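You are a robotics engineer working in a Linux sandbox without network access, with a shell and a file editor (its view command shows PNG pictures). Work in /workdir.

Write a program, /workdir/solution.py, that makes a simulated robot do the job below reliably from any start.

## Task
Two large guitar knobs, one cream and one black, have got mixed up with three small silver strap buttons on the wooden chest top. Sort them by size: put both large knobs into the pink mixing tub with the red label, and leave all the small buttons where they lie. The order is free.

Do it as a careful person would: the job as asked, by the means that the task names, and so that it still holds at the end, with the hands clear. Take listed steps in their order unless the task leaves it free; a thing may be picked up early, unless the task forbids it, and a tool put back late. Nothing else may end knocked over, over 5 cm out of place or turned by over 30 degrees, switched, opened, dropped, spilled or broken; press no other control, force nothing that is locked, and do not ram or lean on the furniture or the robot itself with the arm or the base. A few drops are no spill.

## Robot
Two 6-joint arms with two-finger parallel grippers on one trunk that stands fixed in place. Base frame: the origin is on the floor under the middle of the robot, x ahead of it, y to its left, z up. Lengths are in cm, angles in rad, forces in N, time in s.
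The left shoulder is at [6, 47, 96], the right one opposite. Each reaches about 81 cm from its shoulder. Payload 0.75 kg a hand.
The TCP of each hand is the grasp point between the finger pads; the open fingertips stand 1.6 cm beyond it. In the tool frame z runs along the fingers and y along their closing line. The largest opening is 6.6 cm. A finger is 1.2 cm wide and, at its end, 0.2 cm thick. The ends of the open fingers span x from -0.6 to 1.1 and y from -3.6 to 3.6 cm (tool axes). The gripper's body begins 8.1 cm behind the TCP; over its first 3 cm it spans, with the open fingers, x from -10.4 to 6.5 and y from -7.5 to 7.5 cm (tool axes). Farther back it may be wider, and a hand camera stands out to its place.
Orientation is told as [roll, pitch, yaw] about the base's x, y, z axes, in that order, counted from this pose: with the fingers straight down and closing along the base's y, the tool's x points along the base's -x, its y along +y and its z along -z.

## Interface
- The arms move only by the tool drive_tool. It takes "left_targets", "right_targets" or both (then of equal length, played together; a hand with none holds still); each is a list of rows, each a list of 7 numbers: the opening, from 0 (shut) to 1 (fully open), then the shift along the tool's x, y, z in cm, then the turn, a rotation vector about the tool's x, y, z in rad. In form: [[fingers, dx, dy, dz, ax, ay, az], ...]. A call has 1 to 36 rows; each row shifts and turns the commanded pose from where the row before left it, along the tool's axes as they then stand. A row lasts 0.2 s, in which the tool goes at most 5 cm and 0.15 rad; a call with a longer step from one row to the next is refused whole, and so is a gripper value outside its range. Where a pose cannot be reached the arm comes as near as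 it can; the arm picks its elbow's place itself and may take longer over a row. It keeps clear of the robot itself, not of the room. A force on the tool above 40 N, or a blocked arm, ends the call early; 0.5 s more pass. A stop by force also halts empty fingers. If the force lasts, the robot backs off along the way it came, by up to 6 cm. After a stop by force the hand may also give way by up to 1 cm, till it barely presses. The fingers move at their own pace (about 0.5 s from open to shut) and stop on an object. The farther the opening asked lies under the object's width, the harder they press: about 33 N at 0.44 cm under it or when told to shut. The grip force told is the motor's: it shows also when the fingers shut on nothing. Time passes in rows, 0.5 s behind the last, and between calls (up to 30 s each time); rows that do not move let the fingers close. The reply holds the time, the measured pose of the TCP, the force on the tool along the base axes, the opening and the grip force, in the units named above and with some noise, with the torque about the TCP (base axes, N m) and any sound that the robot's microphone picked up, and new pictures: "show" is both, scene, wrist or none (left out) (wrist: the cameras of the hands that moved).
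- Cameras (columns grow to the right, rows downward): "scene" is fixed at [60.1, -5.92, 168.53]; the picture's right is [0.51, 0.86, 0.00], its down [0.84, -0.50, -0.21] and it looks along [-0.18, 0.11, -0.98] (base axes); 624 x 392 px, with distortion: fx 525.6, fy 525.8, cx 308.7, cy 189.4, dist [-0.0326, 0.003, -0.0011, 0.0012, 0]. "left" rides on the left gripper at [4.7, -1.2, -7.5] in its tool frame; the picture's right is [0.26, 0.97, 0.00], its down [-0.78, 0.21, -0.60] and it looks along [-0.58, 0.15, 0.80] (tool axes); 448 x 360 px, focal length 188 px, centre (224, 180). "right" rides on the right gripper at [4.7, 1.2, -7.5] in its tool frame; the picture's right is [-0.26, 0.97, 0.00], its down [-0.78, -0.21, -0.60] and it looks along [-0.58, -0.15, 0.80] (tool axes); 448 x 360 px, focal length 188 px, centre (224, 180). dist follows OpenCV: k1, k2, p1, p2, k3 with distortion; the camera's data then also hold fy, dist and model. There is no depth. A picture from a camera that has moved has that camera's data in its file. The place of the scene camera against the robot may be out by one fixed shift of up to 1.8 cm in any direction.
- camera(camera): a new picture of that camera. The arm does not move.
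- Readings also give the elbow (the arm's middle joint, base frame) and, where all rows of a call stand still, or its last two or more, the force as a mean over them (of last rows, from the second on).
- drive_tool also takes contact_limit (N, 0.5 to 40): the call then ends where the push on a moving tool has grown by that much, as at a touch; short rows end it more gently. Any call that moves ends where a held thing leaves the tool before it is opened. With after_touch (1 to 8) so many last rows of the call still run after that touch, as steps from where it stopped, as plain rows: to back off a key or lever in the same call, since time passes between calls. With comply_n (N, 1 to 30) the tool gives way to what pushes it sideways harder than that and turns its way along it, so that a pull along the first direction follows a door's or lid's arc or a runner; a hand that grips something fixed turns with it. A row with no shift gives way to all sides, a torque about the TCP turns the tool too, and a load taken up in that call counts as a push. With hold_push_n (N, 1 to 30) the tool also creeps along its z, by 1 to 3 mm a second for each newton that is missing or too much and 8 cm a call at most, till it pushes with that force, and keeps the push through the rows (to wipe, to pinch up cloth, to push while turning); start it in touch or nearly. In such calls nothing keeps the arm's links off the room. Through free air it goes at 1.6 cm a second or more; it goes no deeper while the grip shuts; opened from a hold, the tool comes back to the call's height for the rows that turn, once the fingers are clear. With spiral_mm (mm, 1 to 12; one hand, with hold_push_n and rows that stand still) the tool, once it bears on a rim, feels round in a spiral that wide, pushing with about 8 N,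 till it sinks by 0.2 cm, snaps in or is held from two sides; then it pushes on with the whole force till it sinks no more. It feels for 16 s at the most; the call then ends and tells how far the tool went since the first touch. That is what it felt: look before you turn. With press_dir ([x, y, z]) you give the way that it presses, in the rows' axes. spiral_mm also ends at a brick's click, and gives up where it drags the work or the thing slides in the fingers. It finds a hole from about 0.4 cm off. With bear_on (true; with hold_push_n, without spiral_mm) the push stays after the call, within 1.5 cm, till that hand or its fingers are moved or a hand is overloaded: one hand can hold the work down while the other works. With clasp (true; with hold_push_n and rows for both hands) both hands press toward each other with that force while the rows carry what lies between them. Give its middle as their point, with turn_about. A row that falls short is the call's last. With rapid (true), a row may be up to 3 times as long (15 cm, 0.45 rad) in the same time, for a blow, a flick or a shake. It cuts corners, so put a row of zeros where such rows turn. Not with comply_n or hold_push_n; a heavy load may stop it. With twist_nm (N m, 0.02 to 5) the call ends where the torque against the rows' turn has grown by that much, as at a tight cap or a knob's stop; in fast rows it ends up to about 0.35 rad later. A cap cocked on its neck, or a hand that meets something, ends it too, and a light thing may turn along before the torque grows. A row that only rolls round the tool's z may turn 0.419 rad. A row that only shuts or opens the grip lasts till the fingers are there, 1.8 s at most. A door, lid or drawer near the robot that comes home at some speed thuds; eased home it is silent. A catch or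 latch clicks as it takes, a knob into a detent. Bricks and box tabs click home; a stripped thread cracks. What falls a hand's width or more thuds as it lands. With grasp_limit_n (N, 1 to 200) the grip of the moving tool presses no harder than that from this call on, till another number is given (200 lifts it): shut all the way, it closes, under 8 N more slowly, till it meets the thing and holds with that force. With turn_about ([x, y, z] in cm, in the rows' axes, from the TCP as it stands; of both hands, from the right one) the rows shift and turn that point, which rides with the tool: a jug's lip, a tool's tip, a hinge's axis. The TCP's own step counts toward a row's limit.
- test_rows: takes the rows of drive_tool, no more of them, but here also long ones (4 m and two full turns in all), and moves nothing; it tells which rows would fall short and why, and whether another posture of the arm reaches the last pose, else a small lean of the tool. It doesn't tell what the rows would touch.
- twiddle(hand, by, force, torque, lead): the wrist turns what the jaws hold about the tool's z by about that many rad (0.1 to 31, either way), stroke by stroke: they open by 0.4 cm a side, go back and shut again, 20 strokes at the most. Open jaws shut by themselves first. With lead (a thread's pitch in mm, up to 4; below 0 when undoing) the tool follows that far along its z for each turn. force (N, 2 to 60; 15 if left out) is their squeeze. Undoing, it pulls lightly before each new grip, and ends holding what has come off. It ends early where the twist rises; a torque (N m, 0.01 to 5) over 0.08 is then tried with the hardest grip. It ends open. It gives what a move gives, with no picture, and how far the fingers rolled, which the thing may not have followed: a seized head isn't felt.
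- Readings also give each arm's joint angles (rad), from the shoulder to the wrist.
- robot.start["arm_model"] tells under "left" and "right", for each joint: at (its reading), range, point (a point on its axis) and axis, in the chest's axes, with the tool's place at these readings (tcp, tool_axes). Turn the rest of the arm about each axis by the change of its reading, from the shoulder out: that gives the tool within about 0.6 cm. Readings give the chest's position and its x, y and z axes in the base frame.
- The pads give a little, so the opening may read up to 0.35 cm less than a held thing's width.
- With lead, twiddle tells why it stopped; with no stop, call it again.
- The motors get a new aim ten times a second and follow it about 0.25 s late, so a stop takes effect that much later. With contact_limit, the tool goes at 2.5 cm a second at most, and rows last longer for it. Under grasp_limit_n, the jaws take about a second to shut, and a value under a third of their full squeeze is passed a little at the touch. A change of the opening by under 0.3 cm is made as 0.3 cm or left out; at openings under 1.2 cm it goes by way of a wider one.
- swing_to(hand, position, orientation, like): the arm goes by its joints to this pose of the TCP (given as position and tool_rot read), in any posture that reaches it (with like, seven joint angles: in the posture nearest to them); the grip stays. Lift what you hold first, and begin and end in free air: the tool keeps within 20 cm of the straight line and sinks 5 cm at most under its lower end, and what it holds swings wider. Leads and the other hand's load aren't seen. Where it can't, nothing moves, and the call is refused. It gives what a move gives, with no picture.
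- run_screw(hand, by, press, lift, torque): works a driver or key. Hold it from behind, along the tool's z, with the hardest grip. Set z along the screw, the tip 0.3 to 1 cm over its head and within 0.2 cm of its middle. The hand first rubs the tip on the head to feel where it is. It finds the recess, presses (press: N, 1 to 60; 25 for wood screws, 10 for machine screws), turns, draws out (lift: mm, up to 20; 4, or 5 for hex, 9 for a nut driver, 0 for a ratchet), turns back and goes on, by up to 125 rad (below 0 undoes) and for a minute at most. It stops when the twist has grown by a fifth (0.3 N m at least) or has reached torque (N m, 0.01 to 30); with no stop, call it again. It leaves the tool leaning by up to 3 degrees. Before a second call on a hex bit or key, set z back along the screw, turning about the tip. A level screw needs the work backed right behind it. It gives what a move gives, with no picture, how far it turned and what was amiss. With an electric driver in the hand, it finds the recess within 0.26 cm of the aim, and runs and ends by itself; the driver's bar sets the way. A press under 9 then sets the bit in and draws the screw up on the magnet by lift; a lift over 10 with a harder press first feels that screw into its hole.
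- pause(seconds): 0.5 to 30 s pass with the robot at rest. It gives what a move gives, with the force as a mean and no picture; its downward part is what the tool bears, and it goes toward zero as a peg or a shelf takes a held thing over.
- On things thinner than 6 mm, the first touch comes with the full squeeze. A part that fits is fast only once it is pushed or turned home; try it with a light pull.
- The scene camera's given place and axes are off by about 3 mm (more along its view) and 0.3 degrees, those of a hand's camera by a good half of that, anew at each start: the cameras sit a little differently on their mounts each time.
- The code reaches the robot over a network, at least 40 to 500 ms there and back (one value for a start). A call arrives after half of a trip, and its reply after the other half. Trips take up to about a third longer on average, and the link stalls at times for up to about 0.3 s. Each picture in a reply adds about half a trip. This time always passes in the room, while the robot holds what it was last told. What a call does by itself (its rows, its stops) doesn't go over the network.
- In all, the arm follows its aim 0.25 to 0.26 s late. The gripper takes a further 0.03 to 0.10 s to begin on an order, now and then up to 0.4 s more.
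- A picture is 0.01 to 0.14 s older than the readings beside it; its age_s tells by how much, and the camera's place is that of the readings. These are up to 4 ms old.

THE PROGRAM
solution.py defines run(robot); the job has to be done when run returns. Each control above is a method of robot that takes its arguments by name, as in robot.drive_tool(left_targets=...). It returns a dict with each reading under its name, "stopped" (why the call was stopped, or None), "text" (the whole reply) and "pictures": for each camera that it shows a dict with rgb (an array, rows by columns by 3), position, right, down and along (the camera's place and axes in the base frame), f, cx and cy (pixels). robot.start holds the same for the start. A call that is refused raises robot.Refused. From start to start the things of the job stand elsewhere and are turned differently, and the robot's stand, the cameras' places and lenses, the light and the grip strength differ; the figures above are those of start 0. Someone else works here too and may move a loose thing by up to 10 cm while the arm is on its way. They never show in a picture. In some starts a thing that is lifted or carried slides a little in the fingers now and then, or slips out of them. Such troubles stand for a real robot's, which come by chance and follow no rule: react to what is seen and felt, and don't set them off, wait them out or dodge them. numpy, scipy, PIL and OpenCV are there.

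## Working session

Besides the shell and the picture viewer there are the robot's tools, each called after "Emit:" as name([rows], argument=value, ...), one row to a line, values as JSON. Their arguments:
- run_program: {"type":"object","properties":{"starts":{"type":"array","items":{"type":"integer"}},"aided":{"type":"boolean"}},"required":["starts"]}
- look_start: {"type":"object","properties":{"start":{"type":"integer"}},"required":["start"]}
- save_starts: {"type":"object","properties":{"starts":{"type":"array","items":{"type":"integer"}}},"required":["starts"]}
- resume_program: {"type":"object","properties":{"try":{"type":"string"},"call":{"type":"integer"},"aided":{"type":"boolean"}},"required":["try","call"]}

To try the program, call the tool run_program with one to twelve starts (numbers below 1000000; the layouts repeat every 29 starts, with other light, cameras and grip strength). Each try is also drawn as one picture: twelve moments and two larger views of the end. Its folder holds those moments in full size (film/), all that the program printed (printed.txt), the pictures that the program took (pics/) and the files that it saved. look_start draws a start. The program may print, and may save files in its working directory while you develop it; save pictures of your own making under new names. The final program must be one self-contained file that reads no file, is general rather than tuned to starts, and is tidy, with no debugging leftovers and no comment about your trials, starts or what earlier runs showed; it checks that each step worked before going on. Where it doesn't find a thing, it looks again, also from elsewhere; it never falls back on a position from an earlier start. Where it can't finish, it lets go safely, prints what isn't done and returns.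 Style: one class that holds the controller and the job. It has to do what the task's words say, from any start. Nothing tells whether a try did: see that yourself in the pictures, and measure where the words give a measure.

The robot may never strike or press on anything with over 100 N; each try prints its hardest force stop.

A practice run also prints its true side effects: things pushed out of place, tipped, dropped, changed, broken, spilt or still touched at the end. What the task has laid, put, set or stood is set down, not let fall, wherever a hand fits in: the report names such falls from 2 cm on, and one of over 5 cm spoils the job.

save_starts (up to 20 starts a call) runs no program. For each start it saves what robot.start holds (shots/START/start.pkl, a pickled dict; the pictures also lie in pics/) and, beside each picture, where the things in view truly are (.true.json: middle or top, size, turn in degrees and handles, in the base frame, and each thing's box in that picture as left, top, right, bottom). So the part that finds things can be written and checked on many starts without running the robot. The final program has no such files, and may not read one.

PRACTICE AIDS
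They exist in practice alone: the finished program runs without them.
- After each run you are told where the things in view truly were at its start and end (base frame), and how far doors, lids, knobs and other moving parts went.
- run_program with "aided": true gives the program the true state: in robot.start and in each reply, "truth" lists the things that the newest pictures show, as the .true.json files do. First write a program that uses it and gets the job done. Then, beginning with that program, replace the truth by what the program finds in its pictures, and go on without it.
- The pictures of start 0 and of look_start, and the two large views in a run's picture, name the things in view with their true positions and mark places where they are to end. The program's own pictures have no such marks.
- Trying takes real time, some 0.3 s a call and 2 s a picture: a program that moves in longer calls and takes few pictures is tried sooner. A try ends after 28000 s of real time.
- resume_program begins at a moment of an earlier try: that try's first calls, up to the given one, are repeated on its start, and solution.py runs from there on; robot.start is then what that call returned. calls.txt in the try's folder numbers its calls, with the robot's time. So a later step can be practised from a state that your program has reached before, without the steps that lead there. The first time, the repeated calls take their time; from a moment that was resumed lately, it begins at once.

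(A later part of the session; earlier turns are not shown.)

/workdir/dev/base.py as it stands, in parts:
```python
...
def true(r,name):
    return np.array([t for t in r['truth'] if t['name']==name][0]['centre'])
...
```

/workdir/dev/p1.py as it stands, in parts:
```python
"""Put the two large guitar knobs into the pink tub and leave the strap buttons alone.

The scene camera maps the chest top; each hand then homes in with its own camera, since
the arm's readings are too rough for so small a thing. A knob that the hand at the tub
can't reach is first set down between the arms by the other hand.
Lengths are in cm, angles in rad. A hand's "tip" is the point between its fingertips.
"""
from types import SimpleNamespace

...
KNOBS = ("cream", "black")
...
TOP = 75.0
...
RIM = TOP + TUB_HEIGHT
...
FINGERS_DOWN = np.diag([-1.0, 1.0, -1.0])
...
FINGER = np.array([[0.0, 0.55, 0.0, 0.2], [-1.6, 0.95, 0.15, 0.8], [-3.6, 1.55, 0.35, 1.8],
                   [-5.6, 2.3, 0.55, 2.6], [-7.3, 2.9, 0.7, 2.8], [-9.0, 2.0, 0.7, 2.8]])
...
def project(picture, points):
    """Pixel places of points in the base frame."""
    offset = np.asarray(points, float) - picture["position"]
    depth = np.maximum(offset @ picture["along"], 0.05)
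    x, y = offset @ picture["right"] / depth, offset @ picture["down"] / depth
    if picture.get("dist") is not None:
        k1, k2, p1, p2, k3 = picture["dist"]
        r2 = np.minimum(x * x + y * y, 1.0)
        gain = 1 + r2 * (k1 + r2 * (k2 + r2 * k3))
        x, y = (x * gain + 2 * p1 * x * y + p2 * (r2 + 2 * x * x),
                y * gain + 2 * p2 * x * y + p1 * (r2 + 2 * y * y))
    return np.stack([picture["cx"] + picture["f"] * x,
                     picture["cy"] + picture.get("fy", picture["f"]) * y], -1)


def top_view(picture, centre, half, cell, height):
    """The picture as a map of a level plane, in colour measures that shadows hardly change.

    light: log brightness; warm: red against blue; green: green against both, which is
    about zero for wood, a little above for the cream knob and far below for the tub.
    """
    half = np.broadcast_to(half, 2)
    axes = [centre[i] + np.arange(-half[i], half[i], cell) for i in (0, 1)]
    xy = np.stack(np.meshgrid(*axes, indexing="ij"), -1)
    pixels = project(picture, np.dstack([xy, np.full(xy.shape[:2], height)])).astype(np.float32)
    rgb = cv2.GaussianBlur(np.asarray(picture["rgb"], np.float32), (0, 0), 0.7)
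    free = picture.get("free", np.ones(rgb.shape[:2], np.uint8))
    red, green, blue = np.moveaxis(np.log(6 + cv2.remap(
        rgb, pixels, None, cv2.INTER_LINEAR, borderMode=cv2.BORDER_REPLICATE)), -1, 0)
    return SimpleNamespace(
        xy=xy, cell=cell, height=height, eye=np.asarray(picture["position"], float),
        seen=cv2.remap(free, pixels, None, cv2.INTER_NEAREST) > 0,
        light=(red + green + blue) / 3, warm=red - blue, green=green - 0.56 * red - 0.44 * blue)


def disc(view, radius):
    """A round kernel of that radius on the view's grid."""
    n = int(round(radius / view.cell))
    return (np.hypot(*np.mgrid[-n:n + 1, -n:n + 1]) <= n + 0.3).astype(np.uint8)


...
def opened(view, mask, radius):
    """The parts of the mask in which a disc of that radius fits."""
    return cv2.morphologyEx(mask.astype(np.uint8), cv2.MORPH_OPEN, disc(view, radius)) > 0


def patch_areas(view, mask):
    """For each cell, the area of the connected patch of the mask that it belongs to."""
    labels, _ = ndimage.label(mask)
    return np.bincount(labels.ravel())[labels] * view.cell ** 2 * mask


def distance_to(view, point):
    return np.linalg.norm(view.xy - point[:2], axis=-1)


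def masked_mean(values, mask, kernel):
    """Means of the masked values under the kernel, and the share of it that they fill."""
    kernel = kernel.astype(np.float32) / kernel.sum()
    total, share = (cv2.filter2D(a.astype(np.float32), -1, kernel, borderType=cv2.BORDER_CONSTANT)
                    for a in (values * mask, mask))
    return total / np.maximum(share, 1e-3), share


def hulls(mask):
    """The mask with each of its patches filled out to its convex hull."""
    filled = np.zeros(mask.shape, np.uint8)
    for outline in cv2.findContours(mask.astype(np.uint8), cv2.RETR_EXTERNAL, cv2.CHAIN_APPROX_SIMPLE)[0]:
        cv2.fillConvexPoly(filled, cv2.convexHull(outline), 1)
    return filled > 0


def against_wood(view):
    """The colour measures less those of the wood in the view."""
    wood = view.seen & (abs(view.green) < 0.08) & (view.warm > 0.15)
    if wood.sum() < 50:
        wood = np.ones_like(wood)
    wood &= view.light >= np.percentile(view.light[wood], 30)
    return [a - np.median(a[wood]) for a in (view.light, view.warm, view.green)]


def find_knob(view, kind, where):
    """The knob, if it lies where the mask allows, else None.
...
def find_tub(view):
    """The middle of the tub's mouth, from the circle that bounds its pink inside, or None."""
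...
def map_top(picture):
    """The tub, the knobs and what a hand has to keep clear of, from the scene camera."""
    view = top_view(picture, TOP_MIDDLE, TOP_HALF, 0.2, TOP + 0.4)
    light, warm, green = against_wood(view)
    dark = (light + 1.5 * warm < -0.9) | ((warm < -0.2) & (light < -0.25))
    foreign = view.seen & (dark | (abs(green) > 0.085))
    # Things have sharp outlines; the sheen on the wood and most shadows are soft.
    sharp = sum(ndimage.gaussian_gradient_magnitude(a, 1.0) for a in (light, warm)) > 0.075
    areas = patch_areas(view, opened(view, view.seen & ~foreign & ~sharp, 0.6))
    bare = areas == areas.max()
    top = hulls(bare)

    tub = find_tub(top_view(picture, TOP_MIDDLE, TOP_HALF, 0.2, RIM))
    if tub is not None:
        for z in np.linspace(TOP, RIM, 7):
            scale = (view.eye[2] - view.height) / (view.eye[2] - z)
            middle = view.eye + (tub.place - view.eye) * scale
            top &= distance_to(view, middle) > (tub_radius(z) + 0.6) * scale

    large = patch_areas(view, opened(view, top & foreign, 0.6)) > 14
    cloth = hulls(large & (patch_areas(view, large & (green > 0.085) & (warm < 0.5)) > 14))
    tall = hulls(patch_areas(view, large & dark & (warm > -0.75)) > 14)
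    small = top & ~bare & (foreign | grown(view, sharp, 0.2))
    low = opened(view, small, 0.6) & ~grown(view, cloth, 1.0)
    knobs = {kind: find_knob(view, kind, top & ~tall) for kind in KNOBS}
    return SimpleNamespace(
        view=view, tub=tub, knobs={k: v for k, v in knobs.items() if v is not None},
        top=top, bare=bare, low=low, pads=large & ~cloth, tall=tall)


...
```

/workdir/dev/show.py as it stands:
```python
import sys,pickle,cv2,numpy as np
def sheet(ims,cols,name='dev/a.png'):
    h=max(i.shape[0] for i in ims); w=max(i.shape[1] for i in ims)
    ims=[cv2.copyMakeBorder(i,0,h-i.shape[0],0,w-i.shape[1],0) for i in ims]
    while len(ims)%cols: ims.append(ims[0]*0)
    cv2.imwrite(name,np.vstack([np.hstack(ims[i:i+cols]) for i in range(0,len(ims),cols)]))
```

View /workdir/dev/a.png

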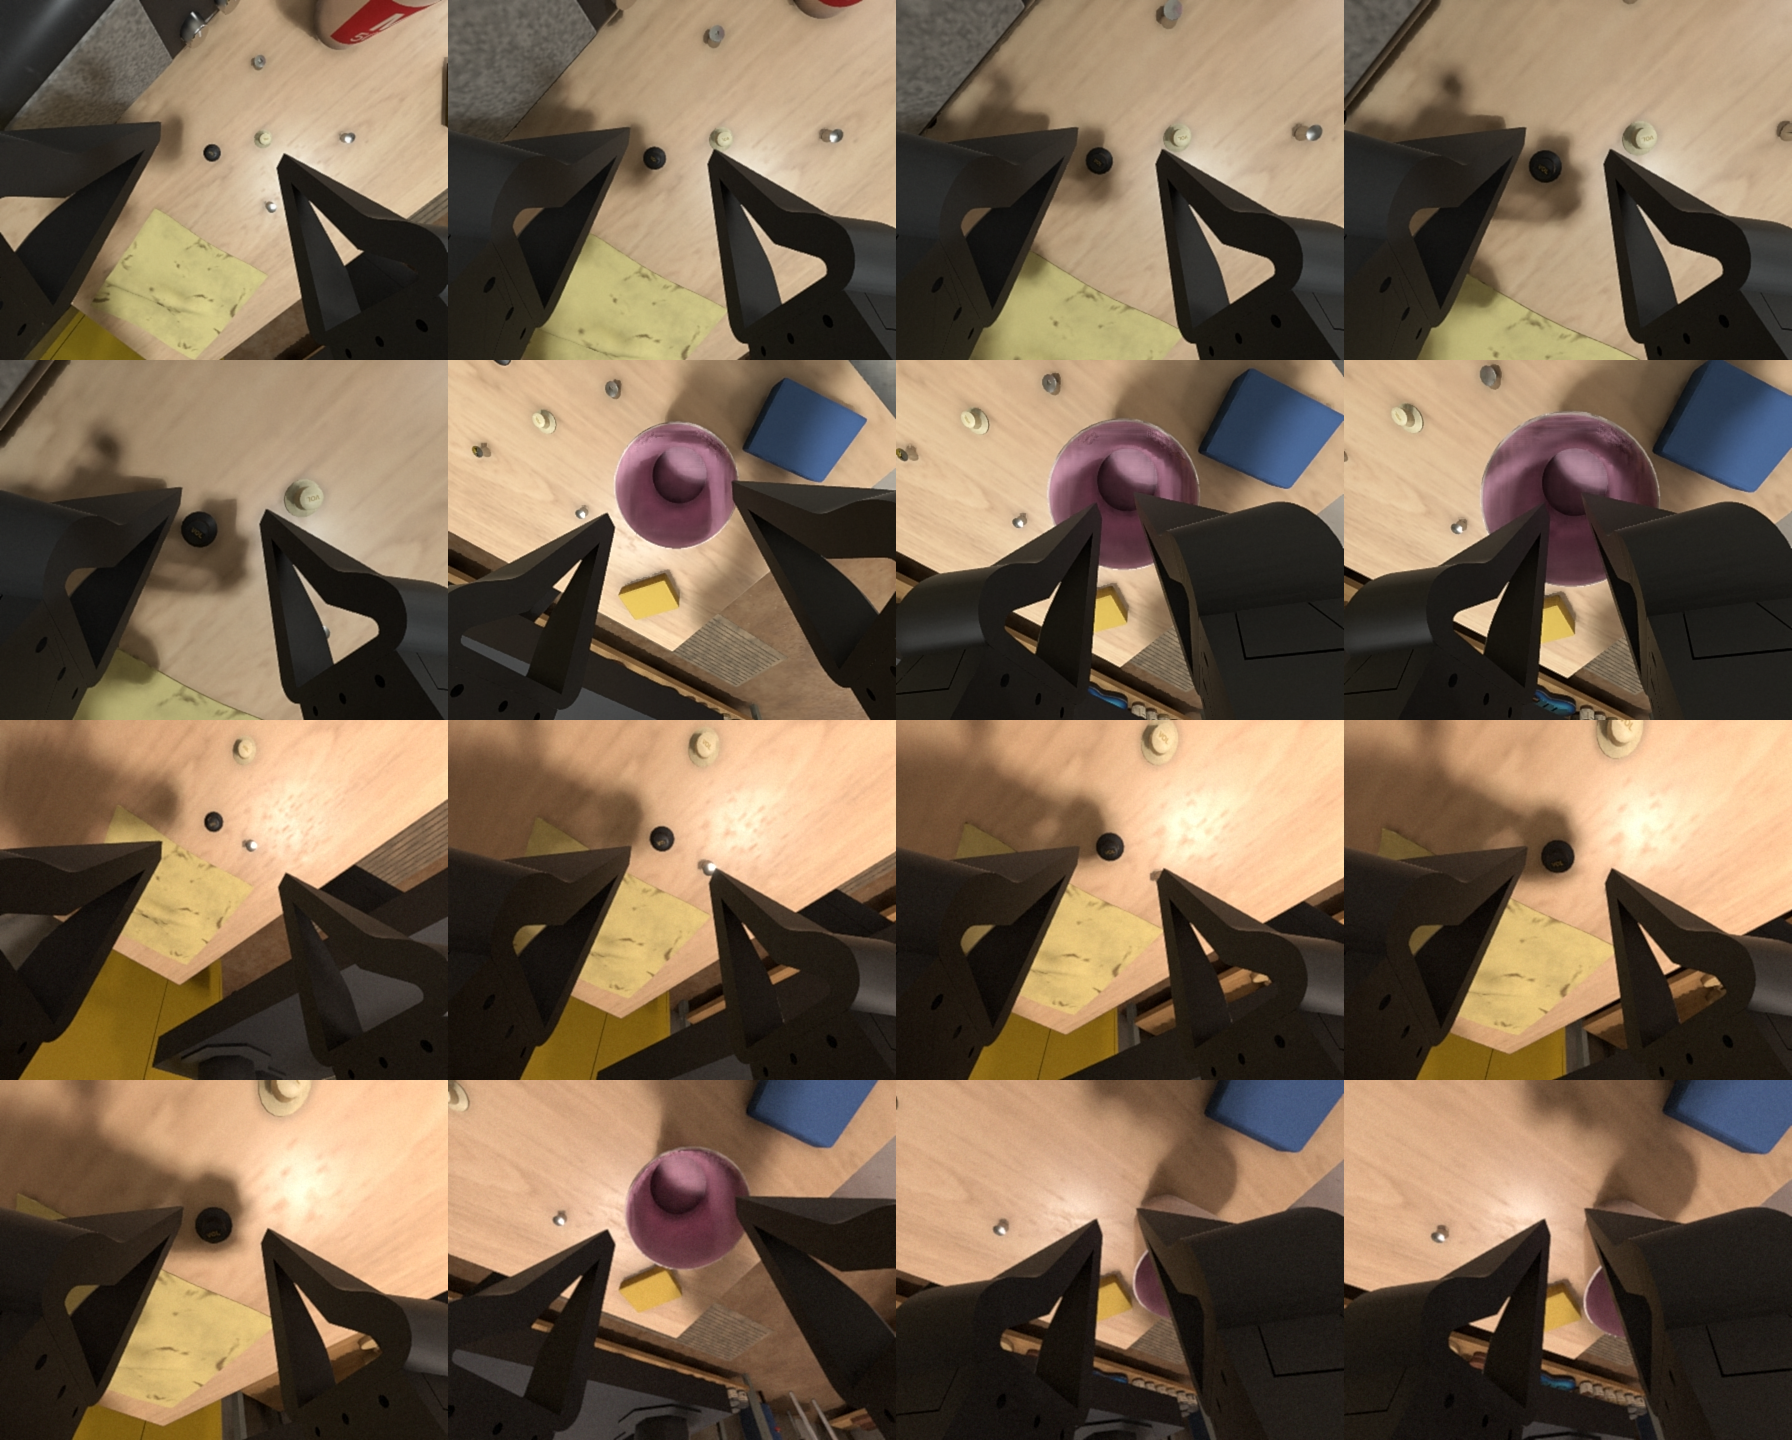

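```bash
cd /workdir; cat > dev/t_hand.py <<'E'
import pickle,sys,cv2,time
sys.path.insert(0,'dev')
from show import *
exec(open('dev/p1.py').read())
def rot_of(rpy): return Rotation.from_euler('xyz',rpy).as_matrix()@FINGERS_DOWN
def finger_points(opening):
    """Corners of each finger's sections, from the tip."""
    return np.array([[[[x * half, side * (opening / 2 + face), z] for x in (-1, 1) for face in faces]
                      for z, half, *faces in FINGER] for side in (-1, 1)])
def free_mask(pic,tip,R,opening):
    free=np.ones(pic['rgb'].shape[:2],np.uint8)
    for f in finger_points(opening):
        px=project(pic,tip+f@R.T)
        for a,b in zip(px,px[1:]):
            cv2.fillConvexPoly(free,cv2.convexHull(np.clip(np.r_[a,b],-2000,2000).astype(np.int32)),0)
    return cv2.erode(free,np.ones((5,5),np.uint8))
ims=[]
for run in ('006_start6','006_start20'):
    L=pickle.load(open(f'runs/{run}/log.pkl','rb'))
    for tag,r,c in L:
        for k,p in (r.get('pictures') or {}).items():
            if k!='scene' and tag in('go','down'):
                R=rot_of(r[k+'_tool_rot']); tip=np.array(r[k+'_position'])+1.6*R[:,2]
                p['free']=free_mask(p,tip,R,r[k+'_gripper_width'])
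                im=cv2.cvtColor(p['rgb'],cv2.COLOR_RGB2BGR)
                cs=cv2.findContours(p['free'],cv2.RETR_LIST,cv2.CHAIN_APPROX_NONE)[0]
                cv2.drawContours(im,cs,-1,(0,255,0),1)
                T={t['name']:np.array(t['centre']) for t in r['truth']}
                s=f'{run} {k} tipz {tip[2]:.1f}'
                t0=time.time()
                v=top_view(p,tip[:2],12,0.1,TOP+0.4)
                for kind in KNOBS:
                    f=find_knob(v,kind,v.seen)
                    if f:
                        cv2.circle(im,tuple(project(p,f.place).round().astype(int).tolist()),3,(0,0,255),-1)
                        tr=T.get(kind+' volume knob'); s+=f' {kind} {None if tr is None else (f.place-tr)[:2].round(2)} a{f.area:.1f} s{f.score:.3f}'
                t1=time.time()
                tb=find_tub(top_view(p,tip[:2],14,0.15,RIM))
                if tb:
                    a=np.linspace(0,6.3,40); px=project(p,tb.place+tb.radius*np.c_[np.cos(a),np.sin(a),0*a])
                    cv2.polylines(im,[px.round().astype(np.int32)],True,(255,255,0),1)
                    s+=f" tub {(tb.place-T['stained mixing tub'])[:2].round(2)} r{tb.radius:.2f} n{tb.n} sc {(tb.scaled-T['stained mixing tub']).round(2)}"
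                print(s,f'{t1-t0:.2f} {time.time()-t1:.2f}')
                ims.append(im)
sheet(ims,4)
E
python3 dev/t_hand.py
```

```text
006_start6 left tipz 91.9 cream [-0.93  0.67] a5.1 s0.060 black [-0.8   0.67] a4.4 s1.327 0.19 0.00
006_start6 left tipz 85.6 cream [-0.23  0.94] a5.3 s0.063 black [-0.13  1.05] a4.6 s1.196 0.19 0.00
006_start6 left tipz 82.4 cream [0.1  1.05] a5.3 s0.064 black [0.11 1.15] a4.6 s1.340 0.19 0.00
006_start6 left tipz 79.4 cream [0.42 1.11] a5.4 s0.060 black [0.36 1.19] a4.9 s1.346 0.18 0.00
006_start6 left tipz 78.0 cream [0.55 1.13] a5.5 s0.060 black [0.49 1.27] a4.8 s1.335 0.18 0.00
006_start6 right tipz 91.7 tub [0.02 0.06] r4.72 n34 sc [-0.07  0.02  5.28] 0.17 0.01
006_start6 right tipz 88.7 tub [-0.03  0.05] r4.72 n24 sc [-0.12  0.02  5.37] 0.17 0.01
006_start6 right tipz 86.7 tub [0.01 0.04] r4.74 n24 sc [-0.07  0.01  5.46] 0.17 0.01
006_start20 left tipz 91.8 cream [-0.07  1.52] a4.7 s0.055 black [0.13 1.4 ] a4.5 s1.332 0.18 0.00
006_start20 left tipz 85.2 cream [0.   1.16] a4.9 s0.055 black [0.24 1.02] a4.7 s1.239 0.18 0.00
006_start20 left tipz 82.5 cream [ 5.43 16.11] a6.4 s0.140 black [0.34 0.89] a4.9 s1.133 0.17 0.00
006_start20 left tipz 79.4 cream [-0.2   1.13] a3.2 s0.052 black [0.36 0.68] a4.9 s1.251 0.17 0.00
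006_start20 left tipz 77.8 black [0.35 0.53] a4.9 s1.367 0.17 0.00
006_start20 right tipz 91.7 black [ 12.38 -40.  ] a3.9 s1.066 tub [0.12 2.22] r4.83 n32 sc [0.11 2.21 5.65] 0.17 0.01
006_start20 right tipz 89.2 cream [ -5.4  -30.54] a5.3 s0.067 black [ -0.45 -39.03] a5.6 s0.853 0.17 0.00
006_start20 right tipz 87.1 black [ 19.33 -32.78] a5.0 s1.321 0.16 0.00
```

View /workdir/dev/a.png

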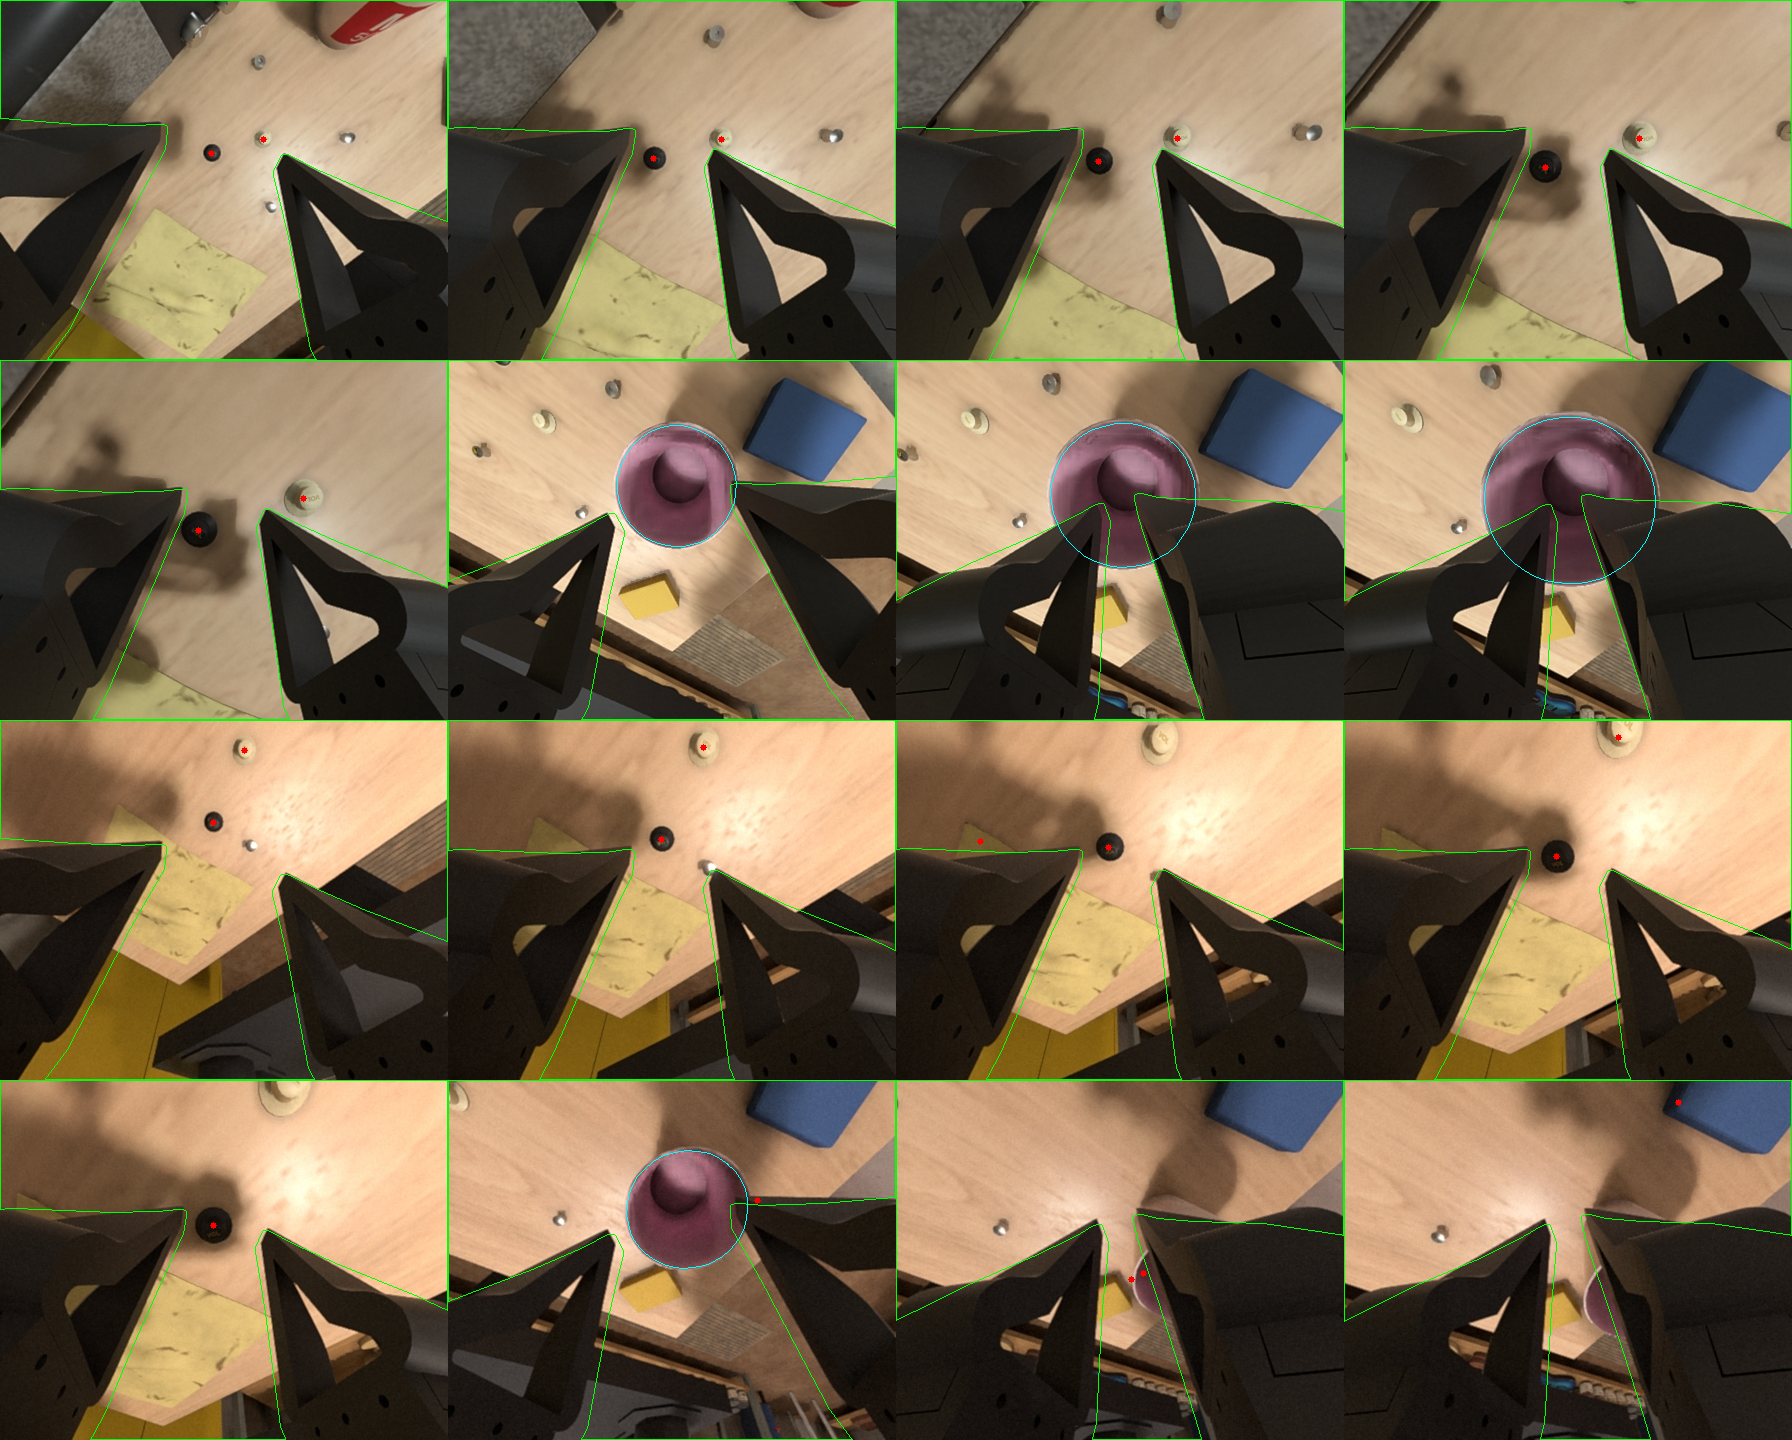

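```bash
cd /workdir; cat > dev/t_stat.py <<'E'
import sys,json,pickle,time,glob,os;sys.path.insert(0,'dev')
exec(open('dev/p1.py').read())
S={}
Z=[]
for i in range(40):
    d=pickle.load(open(f'shots/{i}/start.pkl','rb'))
    Z.append([d['left_position'],d['right_position']])
    TT=json.load(open(f'shots/{i}/pics/000_scene.true.json'))['things']
    T={t['name']:np.array(t['centre']) for t in TT}
    pic=d['pictures']['scene']
    m=map_top(pic); v=m.view
    if 'black' not in m.knobs: continue
    sh=m.knobs['black'].place-T['black volume knob']
    l,w,g=against_wood(v)
    for n,p in T.items():
        if not any(s in n for s in('volume knob','sponge','cloth','pad','block')) or 'radio' in n: continue
        dd=distance_to(v,p+sh); a=(dd<.9)&v.seen
        if a.sum()<10: continue
        ring=(abs(dd-2.05)<.35)
        S.setdefault(n,[]).append([l[a].mean(),w[a].mean(),g[a].mean(),v.warm[a].mean(),np.percentile(abs(g[ring]),90),np.percentile((l+1.5*w)[ring],10)])
for n,s in S.items(): print(n,len(s),'\n',np.percentile(s,[0,50,100],axis=0).round(3))
print(np.min(Z,0),np.max(Z,0))
print([ (t['name'],t.get('size')) for t in TT])
E
python3 dev/t_stat.py
```

```text
cream volume knob 40 
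 [[-0.451 -0.135  0.051  0.177  0.004 -0.411]
 [ 0.043 -0.086  0.056  0.333  0.009 -0.025]
 [ 0.15   0.061  0.067  0.543  0.014  0.032]]
black volume knob 40 
 [[-1.579 -0.273 -0.014  0.067  0.004 -0.447]
 [-1.116 -0.219  0.     0.209  0.009 -0.056]
 [-0.94  -0.05   0.019  0.393  0.018  0.051]]
tack cloth 31 
 [[-1.149 -0.359 -0.003  0.115  0.096 -2.287]
 [-0.157  0.14   0.136  0.567  0.144 -0.181]
 [ 0.032  0.231  0.145  0.687  0.157  0.189]]
yellow sanding sponge 40 
 [[-2.436 -0.357 -0.012  0.084  0.144 -2.977]
 [-0.268  0.51   0.215  0.944  0.22   0.369]
 [-0.048  0.62   0.232  1.128  0.255  0.627]]
blue foam pad 1 
 [[-0.498 -1.006  0.011 -0.67   0.017 -2.108]
 [-0.498 -1.006  0.011 -0.67   0.017 -2.108]
 [-0.498 -1.006  0.011 -0.67   0.017 -2.108]]
[[ 25.85   4.18 105.05]
 [ 26.17 -23.92 105.02]] [[ 36.47  22.81 112.24]
 [ 36.28  -5.26 112.09]]
[('cream volume knob', [2.6, 2.6, 1.5]), ('stained mixing tub', [10.0, 9.8, 11.5]), ('black volume knob', [2.6, 2.6, 1.5]), ('chrome strap button', [1.4, 1.4, 1.3]), ('chrome strap button', [1.4, 1.4, 1.3]), ('chrome strap button', [1.4, 1.4, 1.3]), ('yellow sanding sponge', None), ('tack cloth', None), ('shop radio tuning knob', None), ('red wiping rag', None), ('shop radio volume knob', None)]
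```

```bash
cd /workdir; cat > dev/prog.py <<'E'
"""Put the two large guitar knobs into the pink tub and leave the strap buttons alone.

The scene camera maps the chest top; each hand then homes in with its own camera, since
the arm's readings are too rough for so small a thing. A knob that the hand at the tub
can't reach is first set down between the arms by the other hand.
Lengths are in cm, angles in rad. A hand's "tip" is the point between its fingertips,
and its "axes" are the tool's x, y and z as the columns of a matrix.
"""
from types import SimpleNamespace

import cv2
import numpy as np
from scipy import ndimage
from scipy.spatial.transform import Rotation

HANDS = ("left", "right")
KNOBS = ("cream", "black")
UP = np.array([0.0, 0.0, 1.0])

# The things of the job.
TOP = 75.0
TOP_MIDDLE, TOP_HALF = (52.0, 5.0), (30.0, 45.0)   # the stretch in front of the robot that is mapped
KNOB_RADIUS, KNOB_MIDDLE = 1.3, 0.45               # the latter is the height of its outline's centre
TUB_HEIGHT, TUB_MOUTH, TUB_FOOT = 11.5, 4.8, 3.6
RIM = TOP + TUB_HEIGHT
LOW_HEIGHT, PAD_HEIGHT, TALL_HEIGHT = 1.5, 3.0, 20.0

# The arm.
SHOULDER = {"left": np.array([6.0, 47.0, 96.0]), "right": np.array([6.0, -47.0, 96.0])}
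UPPER_ARM, FOREARM, WRIST_TO_TIP = 30.6, 30.0, 21.6
WRIST_AXES = np.array([[0.0, 0.0, 1.0], [0.0, 1.0, 0.0], [-1.0, 0.0, 0.0]])
LONGEST_REACH = 59.0   # shoulder to wrist; a straighter elbow makes the force reading useless
LIFT_LAG = 2.5         # how far the soft joints trail an upward move

# The hand, in tool axes.
FINGERS_DOWN = np.diag([-1.0, 1.0, -1.0])
TIP_BEYOND_TCP = 1.6
FULL_OPENING = 6.6
# Sections of a finger: z from the tip, half width, inner and outer face from the pad.
FINGER = np.array([[0.0, 0.55, 0.0, 0.2], [-1.6, 0.95, 0.15, 0.8], [-3.6, 1.55, 0.35, 1.8],
                   [-5.6, 2.3, 0.55, 2.6], [-7.3, 2.9, 0.7, 2.8], [-9.0, 2.0, 0.7, 2.8]])
# Boxes of the hand's body, from the tip: rail, hand camera, camera block, wrist.
BODY = [((-1.8, 1.8), (-7.7, 7.7), (-12.3, -8.9)), ((4.2, 6.3), (-2.3, 2.3), (-10.7, -8.6)),
        ((-10.6, -6.2), (-2.3, 2.3), (-15.0, -10.4)), ((-3.5, 3.5), (-3.0, 3.0), (-23.0, -12.3))]

APPROACH_OPENING = 4.5
RELEASE_OPENING = 3.0
GRIP_FORCE = 8.0       # the knob is a cone, and a hard squeeze drives it out of the fingers
TOUCH_FORCE = 8.0
CRUISE = RIM + 3.5
ROUNDS = 12


# ---------------------------------------------------------------- seeing

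def project(picture, points):
    """Pixel places of points in the base frame."""
    offset = np.asarray(points, float) - picture["position"]
    depth = np.maximum(offset @ picture["along"], 0.05)
    x, y = offset @ picture["right"] / depth, offset @ picture["down"] / depth
    if picture.get("dist") is not None:
        k1, k2, p1, p2, k3 = picture["dist"]
        r2 = np.minimum(x * x + y * y, 1.0)
        gain = 1 + r2 * (k1 + r2 * (k2 + r2 * k3))
        x, y = (x * gain + 2 * p1 * x * y + p2 * (r2 + 2 * x * x),
                y * gain + 2 * p2 * x * y + p1 * (r2 + 2 * y * y))
    return np.stack([picture["cx"] + picture["f"] * x,
                     picture["cy"] + picture.get("fy", picture["f"]) * y], -1)


def at_height(eye, point, height):
    """Where the line of sight through the point meets that height."""
    return eye + (point - eye) * (height - eye[2]) / (point[2] - eye[2])


def past_fingers(picture, tip, axes, opening):
    """The mask of the pixels of a hand's picture that its fingers leave free."""
    free = np.ones(picture["rgb"].shape[:2], np.uint8)
    for finger in finger_sections(opening):
        pixels = np.clip(project(picture, tip + finger @ axes.T), -2000, 2000).astype(np.int32)
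        for near, far in zip(pixels, pixels[1:]):
            cv2.fillConvexPoly(free, cv2.convexHull(np.r_[near, far]), 0)
    return cv2.erode(free, np.ones((7, 7), np.uint8))


def top_view(picture, centre, half, cell, height):
    """The picture as a map of a level plane, in colour measures that shadows hardly change.

    light: log brightness; warm: red against blue; green: green against both, which is
    about zero for wood, a little above for the cream knob and far below for the tub.
    """
    half = np.broadcast_to(half, 2)
    lines = [centre[i] + np.arange(-half[i], half[i], cell) for i in (0, 1)]
    xy = np.stack(np.meshgrid(*lines, indexing="ij"), -1)
    pixels = project(picture, np.dstack([xy, np.full(xy.shape[:2], height)])).astype(np.float32)
    rgb = cv2.GaussianBlur(np.asarray(picture["rgb"], np.float32), (0, 0), 0.7)
    free = picture.get("free", np.ones(rgb.shape[:2], np.uint8))
    red, green, blue = np.moveaxis(np.log(6 + cv2.remap(
        rgb, pixels, None, cv2.INTER_LINEAR, borderMode=cv2.BORDER_REPLICATE)), -1, 0)
    return SimpleNamespace(
        xy=xy, cell=cell, height=height, eye=np.asarray(picture["position"], float),
        seen=cv2.remap(free, pixels, None, cv2.INTER_NEAREST) > 0,
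        light=(red + green + blue) / 3, warm=red - blue, green=green - 0.56 * red - 0.44 * blue)


def disc(view, radius):
    """A round kernel of that radius on the view's grid."""
    n = int(round(radius / view.cell))
    return (np.hypot(*np.mgrid[-n:n + 1, -n:n + 1]) <= n + 0.3).astype(np.uint8)


def grown(view, mask, radius):
    return cv2.dilate(mask.astype(np.uint8), disc(view, radius)) > 0


def opened(view, mask, radius):
    """The parts of the mask in which a disc of that radius fits."""
    return cv2.morphologyEx(mask.astype(np.uint8), cv2.MORPH_OPEN, disc(view, radius)) > 0


def patch_areas(view, mask):
    """For each cell, the area of the connected patch of the mask that it belongs to."""
    labels, _ = ndimage.label(mask)
    return np.bincount(labels.ravel())[labels] * view.cell ** 2 * mask


def distance_to(view, point):
    return np.linalg.norm(view.xy - point[:2], axis=-1)


def masked_mean(values, mask, kernel):
    """Means of the masked values under the kernel, and the share of it that they fill."""
    kernel = kernel.astype(np.float32) / kernel.sum()
    total, share = (cv2.filter2D(a.astype(np.float32), -1, kernel, borderType=cv2.BORDER_CONSTANT)
                    for a in (values * mask, mask))
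    return total / np.maximum(share, 1e-3), share


def hulls(mask):
    """The mask with each of its patches filled out to its convex hull."""
    filled = np.zeros(mask.shape, np.uint8)
    for outline in cv2.findContours(mask.astype(np.uint8), cv2.RETR_EXTERNAL, cv2.CHAIN_APPROX_SIMPLE)[0]:
        cv2.fillConvexPoly(filled, cv2.convexHull(outline), 1)
    return filled > 0


def against_wood(view):
    """The colour measures less those of the wood in the view."""
    wood = view.seen & (abs(view.green) < 0.08) & (view.warm > 0.15)
    if wood.sum() < 50:
        wood = np.ones_like(wood)
    wood &= view.light >= np.percentile(view.light[wood], 30)
    return [a - np.median(a[wood]) for a in (view.light, view.warm, view.green)]


def find_knob(view, kind, where):
    """The knob's place, if it lies where the mask allows, else None.

    A knob is a round patch of its size that differs from the wood round it on all sides:
    the cream one is greener, the black one darker and less warm.
    """
    light, warm, green = against_wood(view)
    wood = view.seen & (abs(green) < 0.04) & ((light + 1.5 * warm > -0.8) | (warm > -0.05))
    if kind == "cream":
        measure, least = green, 0.03
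        unlike = (abs(green) > 0.1) | (light + 1.5 * warm < -1.1)
    else:
        measure, least = -light - np.clip(warm, -0.5, 0.3), 0.6
        unlike = (abs(green) > 0.1) | (warm < -0.7)
        unlike |= patch_areas(view, opened(view, view.seen & ~wood & (measure > 1.1), 0.2)) > 12
    ground = view.seen & (patch_areas(view, opened(view, unlike, 0.2)) < 1.5)

    inside, share = masked_mean(measure, ground, disc(view, 0.9))
    n = int(2.4 / view.cell)
    dx, dy = np.mgrid[-n:n + 1, -n:n + 1] * view.cell
    sector = np.floor(np.arctan2(dy, dx) / (np.pi / 4)) % 8
    ring = abs(np.hypot(dx, dy) - 2.0) < 0.35
    means, shares = np.array([masked_mean(measure, wood, ring & (sector == k))
                              for k in range(8)]).swapaxes(0, 1)
    around = np.sort(np.where(shares > 0.5, means, -np.inf), axis=0)
    usable = (share > 0.7) & np.isfinite(around[-4]) & where
    score = np.where(usable, inside - around[-2], 0.0)

    smooth, _ = masked_mean(measure, ground, disc(view, 0.2))
    for _ in range(4):
        peak = np.unravel_index(score.argmax(), score.shape)
        if score[peak] < least:
            break
        gap = distance_to(view, view.xy[peak])
        level = inside[peak] - score[peak] / 2
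        patch = ndimage.binary_fill_holes(ground & (gap < 2.6) & (smooth > level))
        areas = patch_areas(view, opened(view, patch, 0.3))
        cells = view.xy[areas == areas.max()]
        if 2.8 < areas.max() < 8.0 and np.linalg.norm(cells - cells.mean(0), axis=1).max() < 1.9:
            DEBUG.append((kind, areas.max(), score[peak]))
            return np.append(cells.mean(0), view.height)
        score[gap < 2.3] = 0.0
    return None


def find_knob_near(picture, kind, place):
    """The knob within a few cm of that place in a hand's picture, else None.

    The picture is laid out square to the line of sight, so that the knob keeps its size.
    """
    eye = np.asarray(picture["position"], float)
    turn = Rotation.align_vectors([UP], [eye - place])[0]
    square = dict(picture, position=place + turn.apply(eye - place),
                  **{name: turn.apply(picture[name]) for name in ("right", "down", "along")})
    view = top_view(square, place, 7.0, 0.08, place[2])
    found = find_knob(view, kind, distance_to(view, place) < 4.5)
    if found is None:
        return None
    return at_height(eye, place + turn.inv().apply(found - place), place[2])


def pink_cells(view):
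    return view.seen & (view.green < -0.13) & (view.green + 0.56 * view.warm < 0.08) & (view.warm < 0.9)


def find_tub(view):
    """The middle of the tub's mouth and its seeming radius, from the circle round its pink inside."""
    pink = ndimage.binary_fill_holes(opened(view, pink_cells(view), 0.3))
    pink = patch_areas(view, pink) > 6
    edge = pink & ~ndimage.binary_erosion(pink, border_value=1) & ~grown(view, ~view.seen, 0.2)
    points = view.xy[edge]
    if len(points) * view.cell < 8:
        return None

    everywhere = np.ones_like(edge)
    n = int((TUB_MOUTH + 0.5) / view.cell)
    ring = abs(np.hypot(*np.mgrid[-n:n + 1, -n:n + 1]) * view.cell - TUB_MOUTH) < 0.5
    votes, _ = masked_mean(masked_mean(edge, everywhere, disc(view, 0.3))[0], everywhere, ring)
    filled, _ = masked_mean(pink, view.seen, disc(view, TUB_MOUTH - 0.6))
    centre = view.xy[np.unravel_index((votes * filled).argmax(), votes.shape)]
    radius = TUB_MOUTH
    for band in (1.0, 0.6, 0.4, 0.25, 0.25):
        arc = points[abs(np.linalg.norm(points - centre, axis=1) - radius) < band]
        if len(arc) * view.cell < 8:
            return None
        fit = np.linalg.lstsq(np.c_[2 * arc, np.ones(len(arc))], (arc ** 2).sum(1), rcond=None)[0]
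        centre, radius = fit[:2], np.sqrt(fit[2] + fit[:2] @ fit[:2])
    bearings = np.unique(np.floor(np.degrees(np.arctan2(*(arc - centre).T)) / 10))
    within = view.seen & (distance_to(view, centre) < radius - 0.4)
    if abs(radius / TUB_MOUTH - 1) > 0.2 or len(bearings) < 14 or pink[within].mean() < 0.7:
        return None
    # The circle's size tells how far off the mouth really is.
    return view.eye + (np.append(centre, view.height) - view.eye) * TUB_MOUTH / radius


def tub_in_scene(picture):
    """The middle of the tub's mouth as the scene camera sees it, else None."""
    view = top_view(picture, TOP_MIDDLE, TOP_HALF, 0.2, RIM)
    mouth = find_tub(view)
    return None if mouth is None else at_height(view.eye, mouth, RIM)


def tub_radius(z):
    return np.interp(z, [TOP, RIM], [TUB_FOOT, TUB_MOUTH])


def map_top(picture):
    """The tub, the knobs and what a hand has to keep clear of, from the scene camera."""
    view = top_view(picture, TOP_MIDDLE, TOP_HALF, 0.2, TOP + KNOB_MIDDLE)
    light, warm, green = against_wood(view)
    dark = (light + 1.5 * warm < -0.9) | ((warm < -0.2) & (light < -0.25))
    foreign = view.seen & (dark | (abs(green) > 0.085))
    # Things have sharp outlines; the sheen on the wood and most shadows are soft.
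    sharp = sum(ndimage.gaussian_gradient_magnitude(a, 1.0) for a in (light, warm)) > 0.075
    areas = patch_areas(view, opened(view, view.seen & ~foreign & ~sharp, 0.6))
    bare = areas == areas.max()
    top = hulls(bare)

    tub = tub_in_scene(picture)
    if tub is not None:
        for z in np.linspace(TOP, RIM, 7):
            middle = at_height(view.eye, np.append(tub[:2], z), view.height)
            scale = (view.eye[2] - view.height) / (view.eye[2] - z)
            top &= distance_to(view, middle) > (tub_radius(z) + 0.8) * scale

    large = patch_areas(view, opened(view, top & foreign, 0.6)) > 14
    cloth = hulls(patch_areas(view, large & (green > 0.085) & (warm < 0.35)) > 14)
    blue = grown(view, patch_areas(view, large & (view.warm < -0.35)) > 8, 1.5)
    tall = patch_areas(view, opened(view, large & dark & ~blue, 1.5)) > 25
    low = opened(view, top & ~bare & (foreign | grown(view, sharp, 0.2)), 0.6)
    knobs = {kind: find_knob(view, kind, top & ~grown(view, tall, 1.0)) for kind in KNOBS}
    return SimpleNamespace(
        view=view, tub=tub, knobs={kind: place for kind, place in knobs.items() if place is not None},
        bare=bare, low=low, pads=large & ~cloth, tall=grown(view, tall, 1.5))


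def finger_sections(opening):
    """The corners of each finger's sections, from the tip: finger, section, corner, xyz."""
    return np.array([[[[x * half, side * (opening / 2 + face), z] for x in (-1, 1) for face in faces]
                      for z, half, *faces in FINGER] for side in (-1, 1)])
DEBUG=[]
E
cat > dev/t_scene.py <<'E'
import sys,json,pickle,time,glob,os;sys.path.insert(0,'dev')
from show import *
exec(open(sys.argv[1]).read())
out=[];S=[]
ids=sorted(int(os.path.basename(p)) for p in glob.glob('shots/*'))
showids=[int(a) for a in sys.argv[2:]]
for i in ids:
    d=pickle.load(open(f'shots/{i}/start.pkl','rb')); pic=d['pictures']['scene']
    T={t['name']:np.array(t['centre']) for t in json.load(open(f'shots/{i}/pics/000_scene.true.json'))['things']}
    DEBUG.clear()
    t0=time.time(); m=map_top(pic); dt=time.time()-t0
    s=f'{i} {dt:.2f} '
    e=0
    if len(DEBUG)==2: S.append([*DEBUG[0][1:],*DEBUG[1][1:]])
    for k in KNOBS:
        if k in m.knobs:
            e=(m.knobs[k]-T[k+' volume knob'])[:2]; s+=f' {k} {e.round(1)}'
        else: s+=f' {k} NONE'
    s+=' tub NONE' if m.tub is None else f" tub {((m.tub-T['stained mixing tub'])[:2]-e).round(2)}"
    for k in KNOBS:
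        if k in m.knobs:
            f=find_knob(m.view,k,hulls(m.bare)&~m.tall&(distance_to(m.view,m.knobs[k])>3))
            if f is not None: s+=f' FALSE {k} {f.round(1)} {np.round(DEBUG[-1][1:],3)}'
            if np.linalg.norm((m.knobs[k]-T[k+' volume knob'])[:2])>2.5: s+=' WRONG'
    if any(w in s for w in ('FALSE','WRONG','NONE')): print(s)
    if i in showids:
        im=cv2.cvtColor(np.clip(np.exp(m.view.light),0,255).astype('uint8'),8)
        for mask,c in ((m.bare,(0,255,0)),(m.low,(0,255,255)),(m.pads,(255,0,0)),(m.tall,(0,0,255))): im[mask]=im[mask]*.6+np.array(c)*.4
        cv2.putText(im,str(i),(5,20),0,.6,(255,255,255),2)
        out.append(im)
if out: sheet(out,4)
print(len(S),np.percentile(S,[0,50,100],axis=0).round(3))
E
python3 dev/t_scene.py dev/prog.py 0 1 2 3 5 8 13 14 15 24 26 28 31 32 37 38
```

```text
4 0.32  cream [0. 1.] black [-0.  1.] tub [ 0.06 -0.22] FALSE black [ 76.4 -15.1  75.4] [4.12  0.791]
5 0.34  cream [ 0.1 -1. ] black [ 0.1 -0.8] tub [ 0.05 -0.3 ] FALSE black [26.2 27.9 75.4] [6.04  0.853]
8 0.36  cream [ 1.  -0.1] black [1.  0.2] tub [ 0.18 -0.58] FALSE black [ 47.3 -35.1  75.4] [3.68  0.859]
14 0.36  cream [-0.6 -1. ] black [ 28.7 -22.3] tub [-29.38  20.98] FALSE cream [ 66.  -38.7  75.4] [4.    0.038] FALSE black [46.7 16.3 75.4] [4.48  1.212] WRONG
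15 0.35  cream [20.5  0.8] black [0.5 0.7] tub [-0.06 -0.18] FALSE cream [48.3  0.9 75.4] [4.76  0.052] WRONG
18 0.40  cream [-0.6 -1. ] black [-0.5 -0.9] tub [-0.07 -0.21] FALSE black [ 75.8 -12.2  75.4] [4.04  0.626]
20 0.37  cream [0.3 1.2] black [0.3 1.3] tub [-0.05 -0.29] FALSE black [ 71.8 -19.9  75.4] [3.76 0.65]
22 0.41  cream [22.2 11. ] black [-0.4 -1. ] tub [ 0.01 -0.31] FALSE cream [45.1 -9.4 75.4] [4.84  0.057] WRONG
28 0.38  cream [1.  0.9] black [1.  0.9] tub [-0.16 -0.11] FALSE black [68.1  2.3 75.4] [7.64  0.733]
36 0.33  cream [23.4 -3. ] black [0.5 0.5] tub [-0.03  0.08] FALSE cream [46.3  9.9 75.4] [4.72  0.047] WRONG
39 0.43  cream [1.1 0.7] black [-15.6 -43. ] tub [16.68 43.48] FALSE black [50.1  9.3 75.4] [4.68  1.299] WRONG
40 [[2.96  0.04  3.56  1.109]
 [4.98  0.054 4.62  1.277]
 [5.32  0.068 4.96  1.634]]
```

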